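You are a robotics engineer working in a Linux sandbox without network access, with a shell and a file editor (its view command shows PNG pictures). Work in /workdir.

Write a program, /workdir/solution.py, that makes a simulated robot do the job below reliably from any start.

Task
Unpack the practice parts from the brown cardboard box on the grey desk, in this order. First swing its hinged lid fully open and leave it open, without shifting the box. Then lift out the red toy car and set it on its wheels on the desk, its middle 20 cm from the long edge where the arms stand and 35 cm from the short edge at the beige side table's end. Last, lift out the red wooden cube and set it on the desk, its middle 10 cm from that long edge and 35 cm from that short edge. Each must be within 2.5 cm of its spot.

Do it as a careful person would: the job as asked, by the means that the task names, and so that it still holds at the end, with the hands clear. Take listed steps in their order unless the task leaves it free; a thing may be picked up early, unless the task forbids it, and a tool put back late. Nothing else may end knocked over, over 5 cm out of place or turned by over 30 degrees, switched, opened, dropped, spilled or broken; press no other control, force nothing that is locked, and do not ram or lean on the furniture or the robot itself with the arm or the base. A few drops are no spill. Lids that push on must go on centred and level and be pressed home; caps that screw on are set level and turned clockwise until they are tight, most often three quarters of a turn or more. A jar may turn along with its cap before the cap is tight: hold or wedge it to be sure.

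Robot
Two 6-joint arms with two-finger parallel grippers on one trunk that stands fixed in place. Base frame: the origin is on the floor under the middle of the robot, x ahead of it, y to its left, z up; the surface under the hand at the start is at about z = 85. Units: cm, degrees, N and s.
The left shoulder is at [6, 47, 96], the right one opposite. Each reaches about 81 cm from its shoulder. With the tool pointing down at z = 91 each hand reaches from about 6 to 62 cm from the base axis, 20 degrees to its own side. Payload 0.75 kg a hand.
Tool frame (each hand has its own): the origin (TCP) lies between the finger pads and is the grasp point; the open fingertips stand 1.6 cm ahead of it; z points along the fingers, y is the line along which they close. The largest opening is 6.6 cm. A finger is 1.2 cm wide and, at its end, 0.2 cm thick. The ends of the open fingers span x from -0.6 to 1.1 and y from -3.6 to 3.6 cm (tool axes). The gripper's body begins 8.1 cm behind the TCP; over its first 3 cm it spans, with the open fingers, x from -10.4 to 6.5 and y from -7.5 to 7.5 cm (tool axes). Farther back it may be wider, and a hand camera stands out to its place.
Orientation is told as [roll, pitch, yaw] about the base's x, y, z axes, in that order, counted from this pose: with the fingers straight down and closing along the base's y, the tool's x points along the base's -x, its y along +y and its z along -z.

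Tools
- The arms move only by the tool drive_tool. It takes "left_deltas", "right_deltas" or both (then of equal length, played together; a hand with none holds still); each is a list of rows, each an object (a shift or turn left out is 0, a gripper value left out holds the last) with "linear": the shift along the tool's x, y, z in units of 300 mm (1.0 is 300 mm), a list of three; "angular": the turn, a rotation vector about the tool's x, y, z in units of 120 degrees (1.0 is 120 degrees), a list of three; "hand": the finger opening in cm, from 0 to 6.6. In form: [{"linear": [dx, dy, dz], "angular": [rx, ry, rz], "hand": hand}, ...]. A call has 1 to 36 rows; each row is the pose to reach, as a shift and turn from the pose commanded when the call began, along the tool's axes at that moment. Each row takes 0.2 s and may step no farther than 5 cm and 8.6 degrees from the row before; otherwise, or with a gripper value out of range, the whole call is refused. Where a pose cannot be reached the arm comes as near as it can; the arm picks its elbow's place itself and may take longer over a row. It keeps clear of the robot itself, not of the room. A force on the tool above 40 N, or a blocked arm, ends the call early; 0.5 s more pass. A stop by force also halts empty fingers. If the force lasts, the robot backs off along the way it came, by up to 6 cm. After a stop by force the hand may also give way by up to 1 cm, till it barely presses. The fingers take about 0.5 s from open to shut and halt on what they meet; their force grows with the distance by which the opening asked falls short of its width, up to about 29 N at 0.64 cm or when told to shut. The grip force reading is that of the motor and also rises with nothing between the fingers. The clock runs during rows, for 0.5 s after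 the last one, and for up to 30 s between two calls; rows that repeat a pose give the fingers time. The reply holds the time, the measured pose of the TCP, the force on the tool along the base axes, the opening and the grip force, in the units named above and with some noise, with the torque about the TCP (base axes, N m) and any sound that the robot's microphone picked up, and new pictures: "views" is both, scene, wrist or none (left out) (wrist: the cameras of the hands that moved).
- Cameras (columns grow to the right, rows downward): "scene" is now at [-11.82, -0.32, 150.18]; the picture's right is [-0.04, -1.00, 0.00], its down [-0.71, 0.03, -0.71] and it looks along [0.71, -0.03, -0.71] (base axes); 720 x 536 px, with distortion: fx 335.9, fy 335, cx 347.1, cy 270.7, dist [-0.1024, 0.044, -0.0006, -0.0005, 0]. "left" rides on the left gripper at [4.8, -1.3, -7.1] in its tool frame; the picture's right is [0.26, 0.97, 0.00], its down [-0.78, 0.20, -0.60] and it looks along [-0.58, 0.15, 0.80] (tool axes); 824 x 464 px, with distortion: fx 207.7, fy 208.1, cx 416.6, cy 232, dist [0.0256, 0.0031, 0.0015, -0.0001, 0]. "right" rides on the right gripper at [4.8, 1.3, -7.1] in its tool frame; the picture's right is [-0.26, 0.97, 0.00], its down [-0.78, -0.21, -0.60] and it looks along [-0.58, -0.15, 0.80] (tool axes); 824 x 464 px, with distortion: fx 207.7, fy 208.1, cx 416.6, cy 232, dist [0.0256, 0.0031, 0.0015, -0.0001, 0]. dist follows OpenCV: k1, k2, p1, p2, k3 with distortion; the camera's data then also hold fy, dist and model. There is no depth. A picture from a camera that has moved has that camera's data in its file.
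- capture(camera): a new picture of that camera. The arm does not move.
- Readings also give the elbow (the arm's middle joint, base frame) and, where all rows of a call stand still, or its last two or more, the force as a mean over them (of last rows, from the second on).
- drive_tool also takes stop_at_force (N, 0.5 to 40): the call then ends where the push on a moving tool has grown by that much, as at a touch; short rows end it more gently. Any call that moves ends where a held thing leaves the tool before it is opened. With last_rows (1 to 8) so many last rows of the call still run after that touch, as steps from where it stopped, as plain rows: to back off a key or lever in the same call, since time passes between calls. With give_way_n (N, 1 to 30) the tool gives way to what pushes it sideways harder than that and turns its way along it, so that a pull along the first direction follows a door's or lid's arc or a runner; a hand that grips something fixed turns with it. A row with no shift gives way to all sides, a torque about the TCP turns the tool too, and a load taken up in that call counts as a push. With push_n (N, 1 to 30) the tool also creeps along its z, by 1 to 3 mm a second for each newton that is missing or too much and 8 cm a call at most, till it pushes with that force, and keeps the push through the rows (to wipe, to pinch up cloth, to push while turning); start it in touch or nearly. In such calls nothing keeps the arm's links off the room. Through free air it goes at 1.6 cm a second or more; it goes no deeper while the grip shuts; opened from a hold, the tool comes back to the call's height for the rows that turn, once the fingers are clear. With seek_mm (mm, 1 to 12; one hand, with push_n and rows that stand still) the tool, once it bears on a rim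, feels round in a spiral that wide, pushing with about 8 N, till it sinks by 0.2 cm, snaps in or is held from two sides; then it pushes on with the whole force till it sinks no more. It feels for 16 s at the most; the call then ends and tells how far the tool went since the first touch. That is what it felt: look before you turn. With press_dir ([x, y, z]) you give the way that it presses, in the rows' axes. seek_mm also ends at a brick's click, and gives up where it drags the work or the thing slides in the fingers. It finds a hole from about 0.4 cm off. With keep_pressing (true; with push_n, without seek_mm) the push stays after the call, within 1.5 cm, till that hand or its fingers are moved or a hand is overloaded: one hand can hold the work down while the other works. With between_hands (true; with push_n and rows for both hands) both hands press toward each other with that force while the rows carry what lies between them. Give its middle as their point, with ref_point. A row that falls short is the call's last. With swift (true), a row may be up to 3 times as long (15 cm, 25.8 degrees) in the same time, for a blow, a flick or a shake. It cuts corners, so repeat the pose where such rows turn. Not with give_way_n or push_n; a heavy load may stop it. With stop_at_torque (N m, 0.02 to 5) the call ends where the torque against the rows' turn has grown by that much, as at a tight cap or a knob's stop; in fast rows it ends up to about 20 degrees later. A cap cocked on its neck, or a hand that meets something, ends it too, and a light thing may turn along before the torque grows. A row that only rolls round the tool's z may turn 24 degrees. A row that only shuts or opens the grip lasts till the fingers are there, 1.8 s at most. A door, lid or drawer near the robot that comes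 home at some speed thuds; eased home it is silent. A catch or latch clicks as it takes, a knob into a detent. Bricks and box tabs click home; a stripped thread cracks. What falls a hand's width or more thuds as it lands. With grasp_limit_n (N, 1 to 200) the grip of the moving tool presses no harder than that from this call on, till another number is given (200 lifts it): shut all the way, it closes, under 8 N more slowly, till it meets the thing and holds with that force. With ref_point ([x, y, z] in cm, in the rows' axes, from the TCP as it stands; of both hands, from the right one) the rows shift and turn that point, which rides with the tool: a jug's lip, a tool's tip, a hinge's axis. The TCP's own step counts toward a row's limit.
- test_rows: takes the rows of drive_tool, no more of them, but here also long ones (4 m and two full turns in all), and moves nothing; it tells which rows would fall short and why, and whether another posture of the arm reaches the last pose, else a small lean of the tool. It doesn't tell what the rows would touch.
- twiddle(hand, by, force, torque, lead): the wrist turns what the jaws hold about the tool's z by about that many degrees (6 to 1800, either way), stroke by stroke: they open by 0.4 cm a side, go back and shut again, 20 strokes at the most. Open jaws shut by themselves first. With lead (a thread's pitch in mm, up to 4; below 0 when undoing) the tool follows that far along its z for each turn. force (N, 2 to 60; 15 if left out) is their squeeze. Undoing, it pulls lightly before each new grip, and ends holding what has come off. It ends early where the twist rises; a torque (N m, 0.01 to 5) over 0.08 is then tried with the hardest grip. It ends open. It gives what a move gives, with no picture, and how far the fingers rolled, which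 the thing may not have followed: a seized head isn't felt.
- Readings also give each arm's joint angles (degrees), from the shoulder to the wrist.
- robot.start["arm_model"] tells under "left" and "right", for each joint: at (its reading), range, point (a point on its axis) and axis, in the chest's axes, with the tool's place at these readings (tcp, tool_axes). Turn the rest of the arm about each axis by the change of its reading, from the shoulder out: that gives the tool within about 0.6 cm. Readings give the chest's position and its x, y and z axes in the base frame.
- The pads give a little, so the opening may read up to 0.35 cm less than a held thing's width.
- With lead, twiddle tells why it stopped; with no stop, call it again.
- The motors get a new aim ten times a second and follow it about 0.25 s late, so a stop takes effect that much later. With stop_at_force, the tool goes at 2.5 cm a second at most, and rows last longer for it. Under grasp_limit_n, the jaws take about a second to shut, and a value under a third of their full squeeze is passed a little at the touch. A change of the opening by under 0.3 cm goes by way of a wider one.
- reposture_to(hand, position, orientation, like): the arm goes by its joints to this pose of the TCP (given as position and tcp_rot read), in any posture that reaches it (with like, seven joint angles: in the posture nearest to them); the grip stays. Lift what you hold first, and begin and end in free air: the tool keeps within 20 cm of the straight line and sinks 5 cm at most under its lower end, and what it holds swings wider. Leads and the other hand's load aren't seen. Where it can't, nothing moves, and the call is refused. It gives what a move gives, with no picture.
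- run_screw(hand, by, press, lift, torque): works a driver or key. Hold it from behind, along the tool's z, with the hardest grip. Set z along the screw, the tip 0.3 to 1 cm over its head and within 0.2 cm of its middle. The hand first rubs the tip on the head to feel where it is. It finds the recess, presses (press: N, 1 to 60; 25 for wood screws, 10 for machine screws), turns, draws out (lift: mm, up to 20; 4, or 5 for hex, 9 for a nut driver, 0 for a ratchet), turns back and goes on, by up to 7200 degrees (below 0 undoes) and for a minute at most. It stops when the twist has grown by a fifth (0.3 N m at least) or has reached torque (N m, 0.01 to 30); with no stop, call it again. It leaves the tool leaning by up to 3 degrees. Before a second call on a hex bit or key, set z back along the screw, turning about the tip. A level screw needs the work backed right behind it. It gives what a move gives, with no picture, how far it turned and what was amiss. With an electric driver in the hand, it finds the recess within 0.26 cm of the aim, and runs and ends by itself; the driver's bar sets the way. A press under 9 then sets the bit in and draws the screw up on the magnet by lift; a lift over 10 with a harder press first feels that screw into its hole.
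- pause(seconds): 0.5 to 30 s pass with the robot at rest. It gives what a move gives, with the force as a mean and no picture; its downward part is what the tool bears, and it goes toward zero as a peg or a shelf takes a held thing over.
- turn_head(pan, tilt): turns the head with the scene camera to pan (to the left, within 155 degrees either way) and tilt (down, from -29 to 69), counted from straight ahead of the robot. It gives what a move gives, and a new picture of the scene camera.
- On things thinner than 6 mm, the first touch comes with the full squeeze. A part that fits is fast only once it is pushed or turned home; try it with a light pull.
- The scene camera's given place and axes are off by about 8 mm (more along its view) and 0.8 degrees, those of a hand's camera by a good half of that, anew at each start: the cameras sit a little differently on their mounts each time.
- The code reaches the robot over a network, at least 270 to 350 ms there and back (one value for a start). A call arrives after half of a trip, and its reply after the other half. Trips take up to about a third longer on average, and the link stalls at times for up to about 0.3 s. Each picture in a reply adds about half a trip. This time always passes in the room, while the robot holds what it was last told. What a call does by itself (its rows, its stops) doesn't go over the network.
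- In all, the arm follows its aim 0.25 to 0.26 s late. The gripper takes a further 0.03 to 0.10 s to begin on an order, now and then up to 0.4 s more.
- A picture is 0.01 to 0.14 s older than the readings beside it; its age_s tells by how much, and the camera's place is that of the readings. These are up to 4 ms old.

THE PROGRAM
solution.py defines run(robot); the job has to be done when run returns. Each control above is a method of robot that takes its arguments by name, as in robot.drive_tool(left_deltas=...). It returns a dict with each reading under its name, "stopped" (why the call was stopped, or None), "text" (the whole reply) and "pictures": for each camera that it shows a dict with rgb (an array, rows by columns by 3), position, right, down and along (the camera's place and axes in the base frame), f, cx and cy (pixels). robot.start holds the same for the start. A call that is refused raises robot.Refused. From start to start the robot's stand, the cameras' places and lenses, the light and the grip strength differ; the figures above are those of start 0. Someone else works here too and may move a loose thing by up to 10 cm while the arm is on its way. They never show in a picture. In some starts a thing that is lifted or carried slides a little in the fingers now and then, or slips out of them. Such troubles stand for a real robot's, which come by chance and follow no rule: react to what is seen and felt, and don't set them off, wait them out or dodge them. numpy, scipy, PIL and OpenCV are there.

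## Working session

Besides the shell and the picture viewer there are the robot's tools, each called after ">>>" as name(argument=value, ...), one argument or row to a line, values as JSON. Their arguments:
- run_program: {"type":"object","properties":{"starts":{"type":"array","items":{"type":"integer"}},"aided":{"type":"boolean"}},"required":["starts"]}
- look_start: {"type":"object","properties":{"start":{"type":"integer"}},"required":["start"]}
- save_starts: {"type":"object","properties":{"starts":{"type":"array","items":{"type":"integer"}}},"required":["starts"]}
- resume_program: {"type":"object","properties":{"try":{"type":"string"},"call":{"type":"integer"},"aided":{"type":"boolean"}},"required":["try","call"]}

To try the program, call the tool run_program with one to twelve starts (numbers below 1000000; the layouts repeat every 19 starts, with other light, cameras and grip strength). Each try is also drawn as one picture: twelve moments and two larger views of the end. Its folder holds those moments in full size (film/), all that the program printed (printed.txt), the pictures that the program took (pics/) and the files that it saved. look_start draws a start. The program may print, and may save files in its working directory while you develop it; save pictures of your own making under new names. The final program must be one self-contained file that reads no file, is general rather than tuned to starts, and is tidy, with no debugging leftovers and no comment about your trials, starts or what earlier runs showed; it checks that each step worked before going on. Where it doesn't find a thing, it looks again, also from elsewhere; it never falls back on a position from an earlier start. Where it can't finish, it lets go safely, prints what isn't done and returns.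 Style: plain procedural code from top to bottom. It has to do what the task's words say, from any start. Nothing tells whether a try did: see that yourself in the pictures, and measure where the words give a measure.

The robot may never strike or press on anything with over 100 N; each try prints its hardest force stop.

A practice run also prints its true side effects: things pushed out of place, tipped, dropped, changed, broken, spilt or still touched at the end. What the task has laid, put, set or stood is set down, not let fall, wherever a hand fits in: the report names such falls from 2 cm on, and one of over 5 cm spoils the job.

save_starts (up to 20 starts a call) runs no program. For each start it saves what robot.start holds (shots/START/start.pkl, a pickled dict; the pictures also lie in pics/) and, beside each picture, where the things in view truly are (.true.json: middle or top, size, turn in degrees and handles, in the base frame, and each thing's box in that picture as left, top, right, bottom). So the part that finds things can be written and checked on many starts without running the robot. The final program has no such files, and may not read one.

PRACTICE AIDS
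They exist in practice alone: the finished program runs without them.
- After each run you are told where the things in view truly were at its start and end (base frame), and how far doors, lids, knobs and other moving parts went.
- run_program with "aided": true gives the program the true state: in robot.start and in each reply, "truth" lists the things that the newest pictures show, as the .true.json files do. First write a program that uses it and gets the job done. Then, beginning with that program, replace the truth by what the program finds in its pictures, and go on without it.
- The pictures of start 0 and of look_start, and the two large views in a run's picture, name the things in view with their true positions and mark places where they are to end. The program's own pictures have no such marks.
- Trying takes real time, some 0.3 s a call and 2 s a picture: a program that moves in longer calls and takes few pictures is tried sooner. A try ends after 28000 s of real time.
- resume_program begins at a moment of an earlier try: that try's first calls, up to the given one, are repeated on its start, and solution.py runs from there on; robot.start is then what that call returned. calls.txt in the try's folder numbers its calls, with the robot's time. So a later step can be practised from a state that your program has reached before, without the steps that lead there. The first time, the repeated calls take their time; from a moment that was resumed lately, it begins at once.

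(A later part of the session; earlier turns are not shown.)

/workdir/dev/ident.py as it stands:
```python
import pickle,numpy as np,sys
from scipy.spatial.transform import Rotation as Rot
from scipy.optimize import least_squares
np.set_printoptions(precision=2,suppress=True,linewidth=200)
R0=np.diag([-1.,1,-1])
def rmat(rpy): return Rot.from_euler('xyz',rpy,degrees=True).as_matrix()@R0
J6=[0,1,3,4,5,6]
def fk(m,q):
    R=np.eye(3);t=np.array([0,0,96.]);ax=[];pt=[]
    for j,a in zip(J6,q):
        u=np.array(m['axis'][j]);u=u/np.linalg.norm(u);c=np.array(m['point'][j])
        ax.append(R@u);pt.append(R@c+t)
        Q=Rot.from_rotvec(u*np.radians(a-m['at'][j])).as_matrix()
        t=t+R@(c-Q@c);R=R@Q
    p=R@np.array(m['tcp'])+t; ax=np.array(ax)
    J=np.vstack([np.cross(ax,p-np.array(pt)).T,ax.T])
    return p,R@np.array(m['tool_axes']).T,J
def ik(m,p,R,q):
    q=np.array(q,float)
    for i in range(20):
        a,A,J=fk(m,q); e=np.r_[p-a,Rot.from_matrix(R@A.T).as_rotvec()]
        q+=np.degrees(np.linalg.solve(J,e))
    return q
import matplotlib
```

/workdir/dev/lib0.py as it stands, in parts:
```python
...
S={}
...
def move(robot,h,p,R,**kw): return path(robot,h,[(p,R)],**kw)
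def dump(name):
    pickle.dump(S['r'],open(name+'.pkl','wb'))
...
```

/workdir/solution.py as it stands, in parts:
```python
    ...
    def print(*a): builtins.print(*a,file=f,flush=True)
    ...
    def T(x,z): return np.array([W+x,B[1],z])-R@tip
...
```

```bash
cd /workdir; sed -i '/import matplotlib/d' dev/ident.py; cat > dev/ident2.py <<'EOF'
from ident import *
for st in (2,3,4,9):
    start,C=pickle.load(open(f'../runs/009_start{st}/calls.pkl','rb'))
    h='left'; m=start['arm_model'][h]
    p=np.array(start[h+'_position']);R=rmat(start[h+'_tcp_rot'])
    out=[];qp=np.array(start[h+'_joint angles'])[J6]
    for hh,rows,r in C:
        if hh!=h: continue
        p=p+R@np.array(rows[-1]['linear'])*30; R=R@Rot.from_rotvec(np.radians(120)*np.array(rows[-1]['angular'])).as_matrix()
        q=np.array(r[h+'_joint angles'])[J6]
        qc=ik(m,p,R,q); a,A,J=fk(m,q)
        tau=J[:3].T@np.array(r[h+'_ft_force'])/100+J[3:].T@np.array(r[h+'_torque'])
        out.append((qc-q,tau,q-qp,np.linalg.norm(a-r[h+'_position']))); qp=q
    if st==3:
        for e,t,d,n in out[4:]: print(e,t,d,round(n,2))
    E=np.array([o[0] for o in out[9:]]);T=np.array([o[1] for o in out[9:]]);D=np.array([o[2] for o in out[9:]])
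    for j in range(6):
        k=np.polyfit(T[:,j],E[:,j],1); print(st,j,k,np.std(E[:,j]-np.polyval(k,T[:,j])).round(3),'up',np.median(T[D[:,j]>0.25,j]).round(2),'down',np.median(T[D[:,j]<-0.25,j]).round(2))
EOF
cd dev; python3 ident2.py 2>/dev/null
```

```text
2 0 [0.12 0.12] 0.206 up nan down -0.36
2 1 [-0.35 -0.21] 0.417 up -2.18 down nan
2 2 [-0.12  0.11] 0.113 up -2.29 down 3.35
2 3 [-0.17  0.25] 0.426 up 0.08 down -0.48
2 4 [-0.12 -0.63] 0.291 up 0.54 down 0.51
2 5 [-1.    0.24] 0.305 up 0.05 down -0.04
[ 0.11  0.29 -0.18 -0.6   0.15  0.18] [ 0.35 -0.08  2.75  0.25  1.63 -0.04] [ 0.   0.  -0.1  0.   0.   0. ] 0.04
[ 0.21  0.19 -0.18 -0.6   0.15  0.18] [ 0.01 -0.46  0.8   0.05  0.77 -0.06] [-0.1  0.1  0.   0.   0.   0. ] 0.04
[ 0.27  0.87 -1.11 -0.31  0.16  0.26] [-0.15  1.43  5.79  0.01  4.08 -0.04] [ 37.4  -3.1 -13.8  -2.8  -7.3  37.3] 0.04
[-0.04 -1.22  0.51 -0.06 -0.56 -0.54] [ 2.25  1.42 -3.86 -0.92 -2.86  0.05] [ 31.5 -11.2  38.  -59.3 -28.4 -30.3] 0.03
[-0.26  0.67  0.69 -0.55 -0.69  0.66] [ 0.5  -2.51 -2.65 -0.91  0.2   0.03] [-2.9  4.3  5.9 -7.2 -8.7 10.6] 0.05
[-0.25  0.92  0.46 -0.28 -0.58  0.23] [ 0.78 -2.58 -2.63 -0.84  0.29  0.03] [-0.9  7.1  2.3 -6.4 -3.1 10. ] 0.02
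[-0.31  0.67  0.39  0.21 -0.54 -0.28] [ 0.43 -2.12 -1.41 -0.37  0.6   0.09] [ 0.   0.4  0.  -0.2 -0.2 -0.1] 0.04
[-0.27  0.32  0.22  0.26 -0.47 -0.19] [ 0.21 -1.01 -0.73 -0.37  0.42 -0.04] [-0.1  0.1  0.1  0.4 -0.1 -0.5] 0.03
[-0.02 -0.03  0.07  0.2  -0.33  0.03] [ 0.19  0.32 -0.13 -0.08 -0.13 -0.03] [-0.2  0.   0.   0.2 -0.1 -0.2] 0.07
[ 0.16  0.38  0.15  0.05 -0.22  0.3 ] [ 0.33 -0.89 -0.97 -0.25  0.24  0.01] [ 0.   0.   0.  -0.7 -0.1  1.2] 0.03
[ 0.09  0.79  0.4   0.08 -0.35  0.19] [-0.65 -2.42 -1.82 -0.7   0.59  0.04] [ 0.3  0.4  0.  -0.7  0.   1.1] 0.02
[ 0.04  0.67  0.64  0.11 -0.52  0.01] [ 0.57 -2.57 -2.74 -0.88  0.15  0.05] [ 0.   1.   0.  -0.3  0.   0.6] 0.04
[-0.15  0.93  0.49  0.49 -0.6   0.01] [ 1.76 -3.73 -3.46 -1.1   0.3  -0.05] [ 0.1  0.1  0.5 -0.8 -0.3  0.6] 0.06
[-0.27  1.5   0.47  0.49 -0.69  0.66] [ 1.5  -5.57 -3.68 -1.17  1.13 -0.11] [ 0.   0.   0.   0.  -0.1  0. ] 0.07
[-0.37  2.42  0.49  0.18 -0.93  1.75] [ 0.23 -7.89 -0.54 -0.18  3.01 -0.24] [0.  0.1 0.  0.  0.  0.2] 0.03
[-0.55  1.82  0.37  0.92 -1.01  0.55] [-1.07 -5.31  0.74 -0.01  2.68 -0.17] [ 0.   0.  -0.1  0.3  0.2  0. ] 0.03
[-0.59  1.27  0.38  1.34 -0.79  0.27] [ 1.04 -3.81 -0.83 -0.26  1.4  -0.09] [-0.1  0.  -0.2  0.4 -0.1 -0.9] 0.05
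[-0.53  0.72  0.56  1.18 -0.55  0.3 ] [ 0.38 -2.92 -0.54 -0.26  0.87 -0.1 ] [-0.1  0.  -0.2  0.5  0.  -0.4] 0.05
[-0.5   0.14  0.75  0.95 -0.4   0.45] [ 2.72 -1.95 -4.01 -1.1  -1.13  0.08] [ 0.   0.   0.   0.1  0.  -0.1] 0.03
[-0.31 -0.33  0.95  0.59 -0.15  0.2 ] [ 3.23 -0.98 -6.18 -1.95 -2.58  0.03] [-0.1 -0.1  0.1  0.  -0.1  0.5] 0.04
[-0.27 -0.68  0.94  0.63  0.1  -0.3 ] [ 2.48 -0.99 -5.9  -1.64 -2.65  0.17] [ 0.1 -0.1  0.2 -0.3  0.   0.3] 0.06
[-0.2  -0.96  0.73  0.15  0.1  -0.14] [ 2.74  1.01 -3.98 -1.12 -2.91  0.03] [ 0.  -0.1  0.1  0.6  0.2 -0.9] 0.08
[ 0.05 -1.03  0.49  0.05  0.02  0.21] [ 1.49  1.16 -2.95 -0.8  -2.34  0.05] [-0.1 -0.1  0.1 -0.5  0.1  0.1] 0.03
[-0.05 -0.92 -0.17 -0.25 -0.3   0.34] [-0.08  2.81  2.75  1.15 -0.06  0.08] [-0.6  0.   0.  -0.1 -0.3 -0.3] 0.04
[-0.11 -0.44 -0.48 -0.23 -0.33  0.49] [-0.45  2.15  3.31  1.27  0.58  0.04] [-0.7 -0.1 -0.7 -0.6 -0.7 -0.4] 0.04
[-0.06  0.23 -0.58 -0.06 -0.17  0.29] [-1.28  0.79  3.66  1.34  1.52  0.1 ] [-0.9  0.  -0.6 -0.5 -0.6  0. ] 0.02
[-0.11  0.83 -0.52  0.11 -0.25 -0.04] [-1.46 -0.82  3.52  1.16  2.17  0.06] [-0.3  0.2 -0.3 -0.1  0.  -0.1] 0.05
[-0.19  0.76 -0.36  0.16 -0.38 -0.19] [-1.69 -0.43  3.87  1.1   2.31 -0.07] [-0.4  0.8 -0.4  0.  -0.2 -0.5] 0.05
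[-0.21  0.67 -0.24 -0.02 -0.63 -0.3 ] [-1.87 -0.25  3.96  1.26  2.3   0.06] [-0.4  0.1 -0.2  0.  -0.2 -0.2] 0.06
[-0.2   0.68 -0.38  0.09 -0.44 -0.51] [-1.56 -0.88  3.05  1.04  2.12  0.1 ] [-0.4  0.1 -0.1 -0.3 -0.5 -0.2] 0.02
[-0.22  0.75 -0.49  0.01 -0.25 -0.27] [-1.7  -0.41  4.29  1.39  2.31  0.05] [-0.3  0.1 -0.2  0.  -0.2 -0.5] 0.03
[-0.19  0.83 -0.5  -0.25 -0.21  0.23] [-0.96 -0.23  3.73  1.3   1.89  0.07] [-0.4  0.1 -0.2  0.  -0.2 -0.3] 0.03
3 0 [-0.03 -0.2 ] 0.185 up -0.65 down -1.37
3 1 [-0.29  0.05] 0.435 up -2.42 down nan
3 2 [-0.14  0.14] 0.147 up -3.05 down 3.59
3 3 [-0.19  0.25] 0.373 up -0.26 down -0.75
3 4 [-0.11 -0.34] 0.206 up nan down 0.44
3 5 [-3.02  0.19] 0.327 up 0.03 down 0.03
4 0 [ 0.01 -0.14] 0.152 up nan down -0.32
4 1 [-0.33 -0.23] 0.273 up -1.91 down nan
4 2 [-0.12  0.09] 0.22 up -1.9 down 3.35
4 3 [-0.23  0.44] 0.513 up -0.47 down -0.37
4 4 [-0.14 -0.39] 0.164 up -0.29 down 0.66
4 5 [-2.9  -0.15] 0.367 up -0.01 down -0.04
9 0 [-0.03 -0.19] 0.206 up nan down -0.69
9 1 [-0.28  0.05] 0.437 up -1.8 down 0.44
9 2 [-0.14  0.1 ] 0.139 up -2.48 down 3.4
9 3 [-0.03 -0.03] 0.506 up 0.64 down -0.55
9 4 [-0.13 -0.28] 0.221 up nan down 1.36
9 5 [-2.62  0.23] 0.476 up 0.05 down 0.02
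```

```bash
cd /workdir; cat > dev/fingerfit2.py <<'EOF'
import pickle,numpy as np,cv2,glob
from scipy.spatial.transform import Rotation as Rot
from scipy.optimize import least_squares
np.set_printoptions(precision=3,suppress=True,linewidth=200)
def K(p): return np.array([[p['f'],0,p['cx']],[0,p['fy'],p['cy']],[0,0,1]])
def und(p,px): return cv2.undistortPoints(np.float64(px).reshape(-1,1,2),K(p),np.array(p['dist'])).reshape(-1,2)
def item(s,h):
    p=s['pictures'][h]; R=Rot.from_euler('xyz',s[h+'_tcp_rot'],degrees=True).as_matrix()@np.diag([-1,1,-1])
    c=R.T@(p['position']-s[h+'_position']); M=np.array([p['right'],p['down'],p['along']])@R
    g=cv2.GaussianBlur(p['rgb'].max(2).astype(np.float32),(0,0),0.7)
    lo=cv2.erode(g,np.ones((9,9)));hi=cv2.dilate(g,np.ones((9,9)))
    cs,_=cv2.findContours((g<90).astype(np.uint8),cv2.RETR_LIST,cv2.CHAIN_APPROX_NONE)
    pts=np.vstack(cs).reshape(-1,2)
    pts=pts[(pts[:,0]>250)&(pts[:,0]<580)&(pts[:,1]>130)&(pts[:,1]<330)]
    pts=pts[hi[pts[:,1],pts[:,0]]>130]
    gx=cv2.Sobel(g,cv2.CV_32F,1,0)/8;gy=cv2.Sobel(g,cv2.CV_32F,0,1)/8
    n=np.stack([gx[pts[:,1],pts[:,0]],gy[pts[:,1],pts[:,0]]],1); m=np.linalg.norm(n,axis=1); n/=m[:,None]+1e-6
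    mid=(lo+hi)[pts[:,1],pts[:,0]]/2
    t=np.linspace(-3,3,25); q=pts[:,None]+n[:,None]*t[None,:,None]
    v=cv2.remap(g,q[...,0].astype(np.float32),q[...,1].astype(np.float32),cv2.INTER_LINEAR)
    e=q[np.arange(len(q)),np.abs(v-mid[:,None]).argmin(1)]
    return dict(h=h,c=c,M=M,pts=und(p,e),n=n,w=s[h+'_gripper_width'])
G=[]
for f in sorted(glob.glob('runs/00[89]*/log.pkl')):
    L=pickle.load(open(f,'rb'))
    for h in('left','right'): G.append([item(l['r'],h) for l in L if l['cam']==h and l['tag'].startswith('finger')][:4])
for i in (0,5,6,7,8,10,11,12,13,14,15,16,17,18):
    s=pickle.load(open(f'shots/{i}/start.pkl','rb'))
    for h in('left','right'): G.append([item(s,h)])
print([d['w'] for d in G[0]])
def finger(v,w):
    P=np.array([[v[0],v[1],0],[v[2],v[3],v[4]],[v[5],v[6],v[7]],[v[8],v[9],-1.5]])+[0,w/2,0]
    return [P*[1,-1,1],P]
def segs(d,x,v):
    M=Rot.from_rotvec(np.radians(x[3:])).as_matrix()@d['M']; c=d['c']+x[:3]; A=[];B=[]
    for P in finger(v,d['w']):
        Q=(P-c)@M.T; Q=Q[:,:2]/Q[:,2:]; A+=list(Q[:-1]);B+=list(Q[1:])
    A=np.array(A);B=np.array(B);L=np.linalg.norm(B-A,axis=1);U=(B-A)/L[:,None];N=np.c_[U[:,1],-U[:,0]]*np.array([1,1,1,-1,-1,-1])[:,None]
    return A,U,N,L
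def match(d,x,v):
    A,U,N,L=segs(d,x,v); r=d['pts'][:,None]-A; t=(r*U).sum(2);e=(r*N).sum(2)
    dist=np.hypot(e,np.maximum(0,np.maximum(-t,t-L)))*208; dist[d['n']@N.T<0.85]=99
    return dist.argmin(1),dist.min(1)
v=np.array([1.4,.6,1.1,-.1,1.6,0.1,-.1,1.6,-1.0,0.0])
X=np.zeros((len(G),6))
for k,g in enumerate(G):
    C=[np.array([dx,dy,dz,0,0,0]) for dx in np.arange(-1,1.1,0.25) for dy in np.arange(-1,1.1,0.25) for dz in(-.5,0,.5,1)]
    X[k]=min(C,key=lambda x:np.minimum(match(g[0],x,v)[1],6).sum())
for gate in (8,6,4,3,2,1.5,1.5):
    Ms=[[match(d,x,v) for d in g] for g,x in zip(G,X)]
    def one(k,x,v):
        o=[x/[.4,.4,.4,.3,.3,.3]]
        for d,(i,dist) in zip(G[k],Ms[k]):
            A,U,N,L=segs(d,x,v); s=dist<gate; o.append(((d['pts'][s]-A[i[s]])*N[i[s]]).sum(1)*208*0.5)
        return np.concatenate(o)
    for it in range(2):
        H=np.zeros((10+X.size,)*2);b=np.zeros(len(H));rr=[]
        for k in range(len(G)):
            z=np.r_[v,X[k]];r=one(k,z[10:],z[:10]);J=np.array([(one(k,(z+e)[10:],(z+e)[:10])-r)/1e-4 for e in np.eye(16)*1e-4]).T
            ix=np.r_[:10,10+6*k:16+6*k];H[np.ix_(ix,ix)]+=J.T@J;b[ix]-=J.T@r;rr.append(r[6:])
        s=np.linalg.solve(H+1e-3*np.eye(len(H)),b);v+=s[:10];X+=s[10:].reshape(-1,6)
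    print(gate,v,np.concatenate(rr).std()*2,X.mean(0),X.std(0))
print(np.sqrt(np.diag(np.linalg.inv(H)))[:10])
EOF
time python3 dev/fingerfit2.py
```

```text
[6.6, 4.99, 3.5, 2.0]
8 [ 1.169  0.902  0.842  0.043  1.761 -0.156  0.013  1.641 -1.274  0.312] 0.523991608426197 [-0.     0.004  0.     0.014 -0.033 -0.046] [0.383 0.328 0.443 0.154 0.264 0.307]
6 [ 1.166  0.91   0.841  0.046  1.757 -0.152  0.01   1.653 -1.276  0.317] 0.3695431040572076 [-0.     0.01   0.     0.005 -0.016 -0.044] [0.385 0.32  0.448 0.129 0.213 0.312]
4 [ 1.163  0.918  0.843  0.046  1.752 -0.149  0.009  1.652 -1.277  0.317] 0.3436088727896085 [-0.     0.012  0.     0.004 -0.008 -0.04 ] [0.385 0.317 0.447 0.114 0.199 0.305]
3 [ 1.162  0.922  0.844  0.045  1.749 -0.149  0.008  1.651 -1.276  0.317] 0.33205723524732134 [-0.     0.012  0.     0.002 -0.005 -0.039] [0.385 0.316 0.448 0.106 0.192 0.303]
2 [ 1.161  0.925  0.846  0.043  1.744 -0.147  0.007  1.648 -1.274  0.318] 0.303698932844792 [-0.     0.013  0.    -0.001 -0.003 -0.037] [0.385 0.315 0.448 0.096 0.181 0.301]
1.5 [ 1.161  0.927  0.848  0.042  1.74  -0.146  0.007  1.645 -1.273  0.318] 0.2861055261782254 [-0.     0.013  0.    -0.004 -0.004 -0.037] [0.384 0.314 0.448 0.089 0.174 0.301]
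1.5 [ 1.161  0.926  0.848  0.042  1.74  -0.146  0.007  1.645 -1.272  0.318] 0.2845390872087795 [-0.     0.013  0.    -0.004 -0.003 -0.037] [0.384 0.314 0.448 0.088 0.173 0.301]
[0.067 0.043 0.066 0.007 0.069 0.066 0.004 0.067 0.07  0.008]
real	0m8.695s
user	0m8.349s
sys	0m0.294s
```

```bash
cd /workdir; tail -2 runs/006_start0/calls.txt; cat dev/lib0.py > solution.py; cat >> solution.py <<'EOF'
LOG=[]
def snap(robot,cam,tag):
    r=robot.drive_tool(**{cam+'_deltas':[{'linear':[0,0,0]}]},views='both'); S['r']=r
    LOG.append(dict(tag=tag,cam=cam,r=r))
def run(robot):
    S['r']=robot.start; S['hands']=['left']
    move(robot,'left',[30,12,108],rmat([0,0,-90]))
    R=rmat([0,-35,90])
    move(robot,'right',[30,-14,111],R); snap(robot,'right','x')
    move(robot,'left',[30,12,108],rmat([0,0,0])); snap(robot,'right','y')
    move(robot,'right',[30,-28,108],rmat([0,0,0]))
    move(robot,'left',[41,9,97],rmat([0,0,-90]),hand=4.5); snap(robot,'left','car')
    move(robot,'left',[41,9,92],rmat([0,-30,-90])); snap(robot,'left','car')
    move(robot,'left',[40,9,92.5],rmat([0,0,0]),hand=6.6); snap(robot,'left','car')
    move(robot,'left',[41,22,95],rmat([0,-30,-90]),hand=5.3); snap(robot,'left','cube')
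    pickle.dump(LOG,open('log.pkl','wb'))
EOF
```

```text
43 63.7 s drive_tool
44 66.9 s drive_tool
```

>>> resume_program(
  try="006_start0",
  call=44,
)

```text
start 0: the program ran to its end; ended at 106 s after 14 calls; force stops 0; side effects: none; picture: runs/010_start0/film.png
truly, at the start (base frame, cm): mailer box lid middle [39.4, 15.0, 89.3], turned to -0.0 degrees (shut 0.0, open 150.0); grey desk front strip top [38.5, 25.0, 85.0], turned -90.0 degrees; cardboard mailer box middle [40.5, 15.0, 87.2], turned -90.0 degrees; pendant reset key middle [65.2, 6.6, 89.7], slid to -0.0 (shut 0.0, open 0.2)
truly, at the end (base frame, cm): mailer box lid middle [51.4, 15.1, 93.2], turned to 148.9 degrees (shut 0.0, open 150.0); toy car middle [41.1, 8.9, 87.0], turned -89.0 degrees; grey desk front strip top [38.5, 25.0, 85.0], turned -90.0 degrees; wooden cube middle [40.9, 22.0, 87.4], turned -89.0 degrees; cardboard mailer box middle [41.0, 15.0, 87.2], turned -89.0 degrees; toy car wheel middle [41.0, 11.6, 86.1], turned to 2.6 degrees (shut 0.0, open 360.0); toy car wheel middle [41.1, 6.3, 86.1], turned to 3.7 degrees (shut 0.0, open 360.0); pendant reset key middle [65.2, 6.6, 89.7], slid to -0.0 (shut 0.0, open 0.2); teach pendant middle [69.9, 8.7, 88.1], turned -89.0 degrees; pendant teach switch middle [82.6, 15.8, 90.9], turned to 0.0 degrees (shut 0.0, open 70.0)
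truly, parts that move: mailer box lid turns from 0 (shut) to 150 (open) degrees: -0 at the start, -0 to 148.9 on the way, 148.9 at the end; pendant reset key slides from 0 (shut) to 2 (open) mm: -0 at the start, -0 to -0 on the way, -0 at the end; toy car wheel turns from 0 (shut) to 360 (open) degrees: 0.4 at the start, 0.4 to 0.9 on the way, 0.9 at the end; toy car wheel turns from 0 (shut) to 360 (open) degrees: 1.5 at the start, 1.5 to 1.5 on the way, 1.5 at the end; toy car wheel turns from 0 (shut) to 360 (open) degrees: 2 at the start, 2 to 2 on the way, 2 at the end; pendant teach switch turns from 0 (shut) to 70 (open) degrees: 0 at the start, 0 to 0 on the way, 0 at the end; emergency stop button slides from 0 (shut) to 4 (open) mm: 0 at the start, 0 to 0 on the way, 0 at the end; toy car wheel turns from 0 (shut) to 360 (open) degrees: 2.6 at the start, 2.6 to 2.6 on the way, 2.6 at the end
```

```bash
cd /workdir; d=$(ls -d runs/* | tail -1); python3 -c "
import pickle
from PIL import Image
L=pickle.load(open('$d/log.pkl','rb'))
M=Image.new('RGB',(1648,464*3))
for j,l in enumerate(L): M.paste(Image.fromarray(l['r']['pictures'][l['cam']]['rgb']).point(lambda v:int(255*(v/255)**0.7)),(824*(j%2),464*(j//2)))
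M.save('pics/z.png')"
```

```text
(no output)
```

View /workdir/pics/z.png

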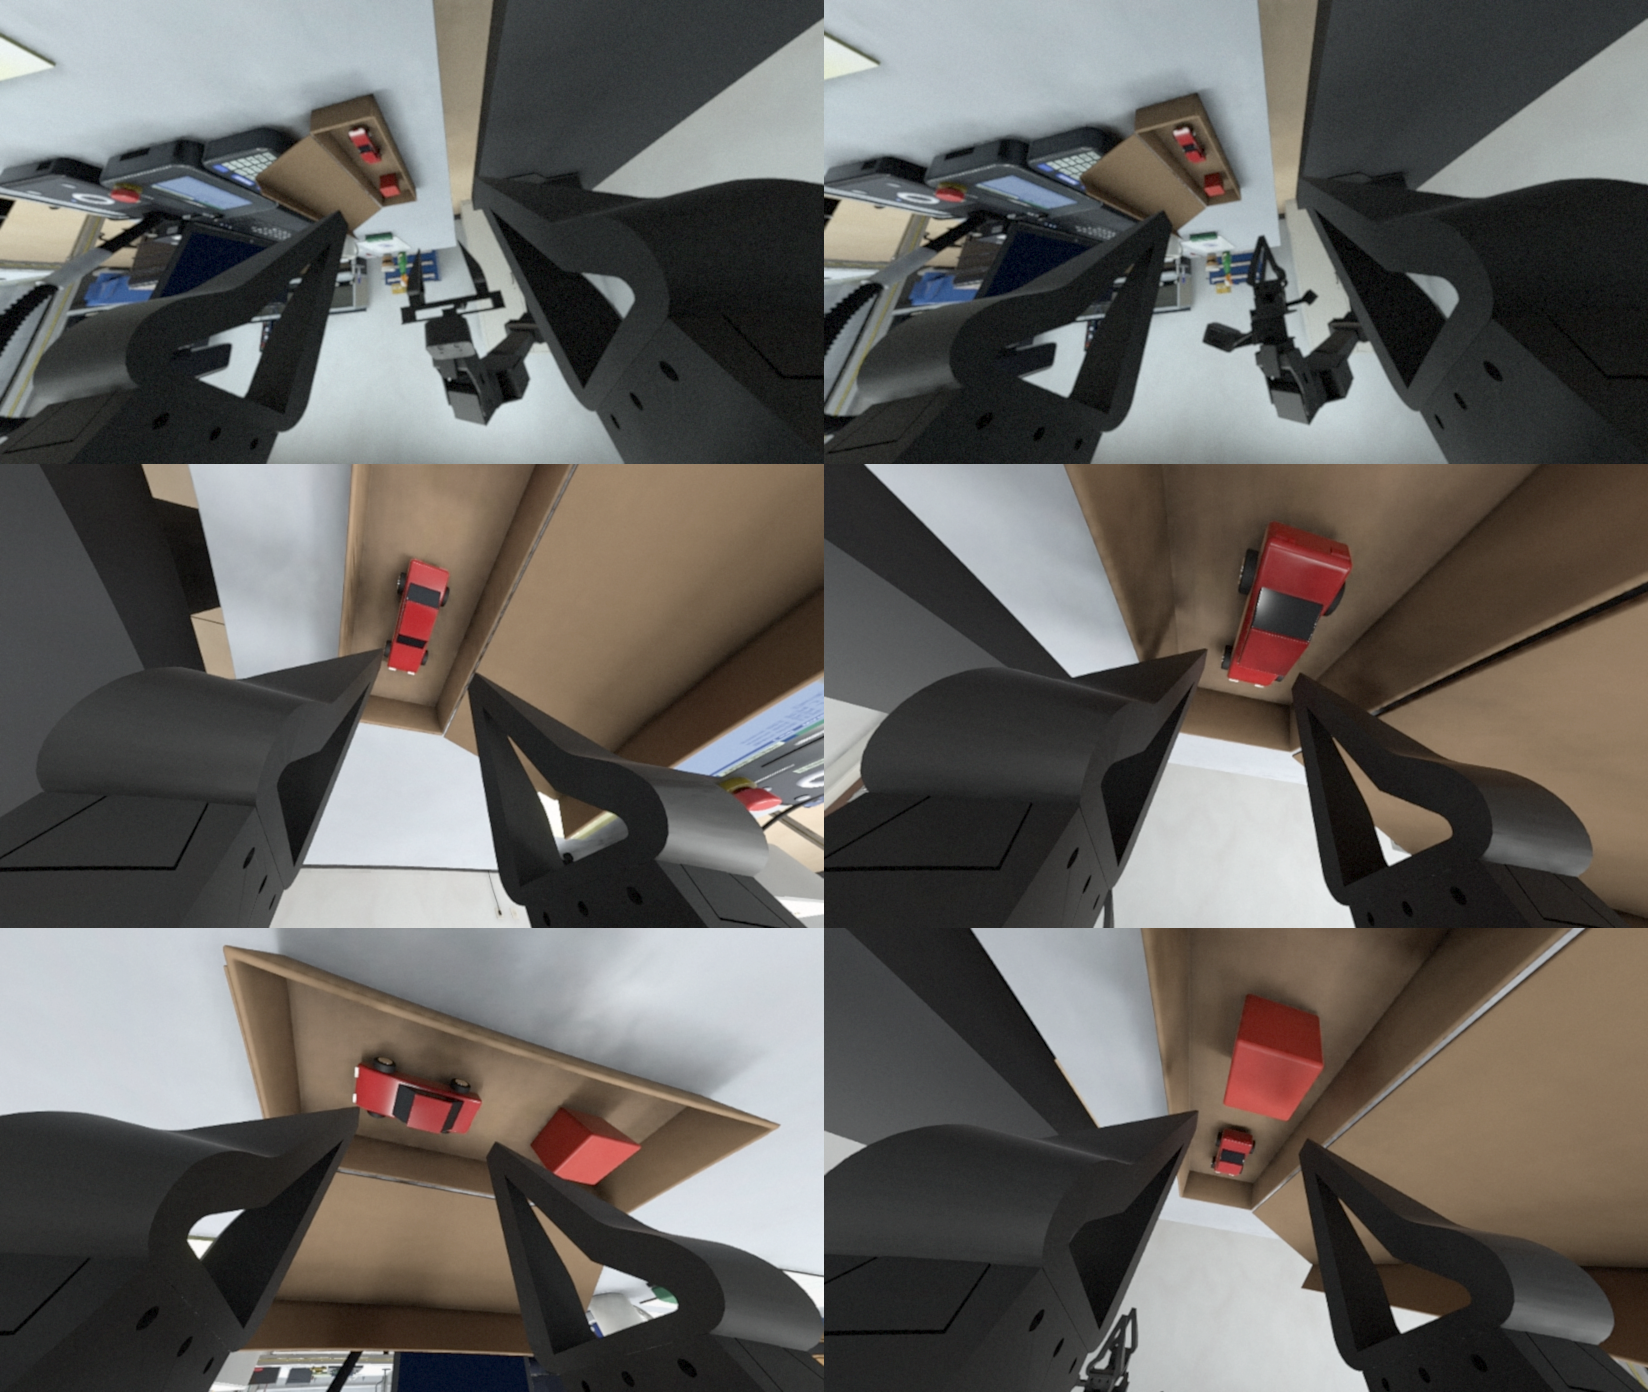

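```bash
cd /workdir; cat > dev/shape.py <<'EOF'
import pickle,numpy as np,cv2
from scipy.spatial.transform import Rotation as Rot
L=pickle.load(open('runs/010_start0/log.pkl','rb'))
out=[]
for l,ax in zip(L[:2],(1,0)):
    r=l['r'];p=r['pictures']['right'];R=Rot.from_euler('xyz',r['left_tcp_rot'],degrees=True).as_matrix()@np.diag([-1,1,-1])
    u,z=np.meshgrid(np.arange(-13,13,1/30),np.arange(-17,5,1/30))
    P=np.array(r['left_position'])+u[...,None]*R[:,ax]+z[...,None]*R[:,2]
    Q=(P-p['position'])@np.array([p['right'],p['down'],p['along']]).T
    K=np.array([[p['f'],0,p['cx']],[0,p['fy'],p['cy']],[0,0,1]])
    px=cv2.projectPoints(Q.reshape(-1,3),np.zeros(3),np.zeros(3),K,p['dist'])[0].reshape(*u.shape,2).astype(np.float32)
    im=cv2.remap(p['rgb'],px[...,0],px[...,1],cv2.INTER_CUBIC); im=(255*(im/255)**0.55).astype(np.uint8)
    for k in range(0,27): im[:,min(30*k,779)]=(255,0,0) if k==13 else im[:,min(30*k,779)]*0.7+(0,70,0)
    for k in range(0,22): im[30*k]=(255,0,0) if k==17 else im[30*k]*0.7+(0,70,0)
    out.append(im)
cv2.imwrite('pics/z.png',np.hstack(out)[...,::-1])
EOF
python3 dev/shape.py
```

```text
(no output)
```

View /workdir/pics/z.png

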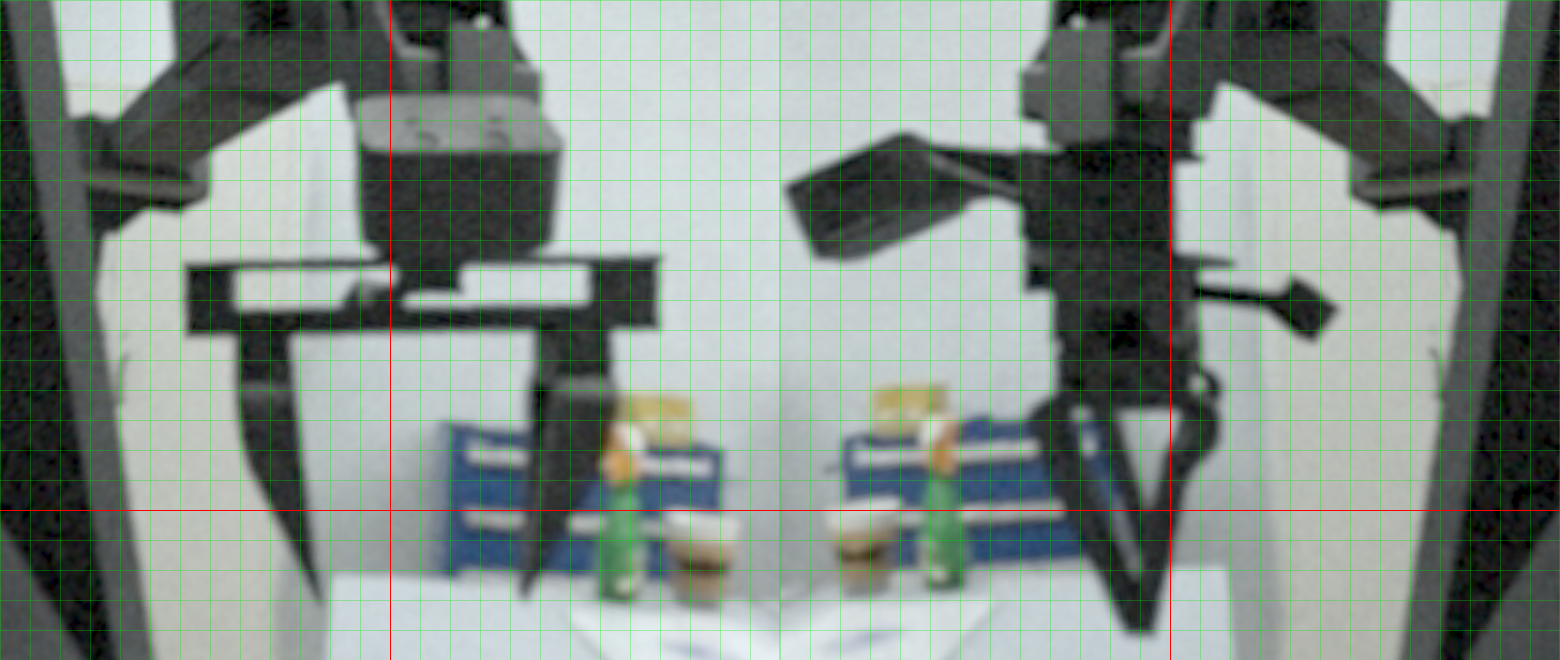

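```bash
cd /workdir; python3 -c "
import pickle
from PIL import Image
M=Image.new('RGB',(1648,464*4))
for c,s in enumerate(('009_start2','009_start9')):
  L=pickle.load(open(f'runs/{s}/log.pkl','rb'))
  for j,t in enumerate(('high','mid','touch','x-1.0')):
    l=[l for l in L if l['tag']==t][0]
    M.paste(Image.fromarray(l['r']['pictures'][l['cam']]['rgb']),(824*c,464*j))
M.resize((1236,1392)).save('pics/z.png')"
```

```text
(no output)
```

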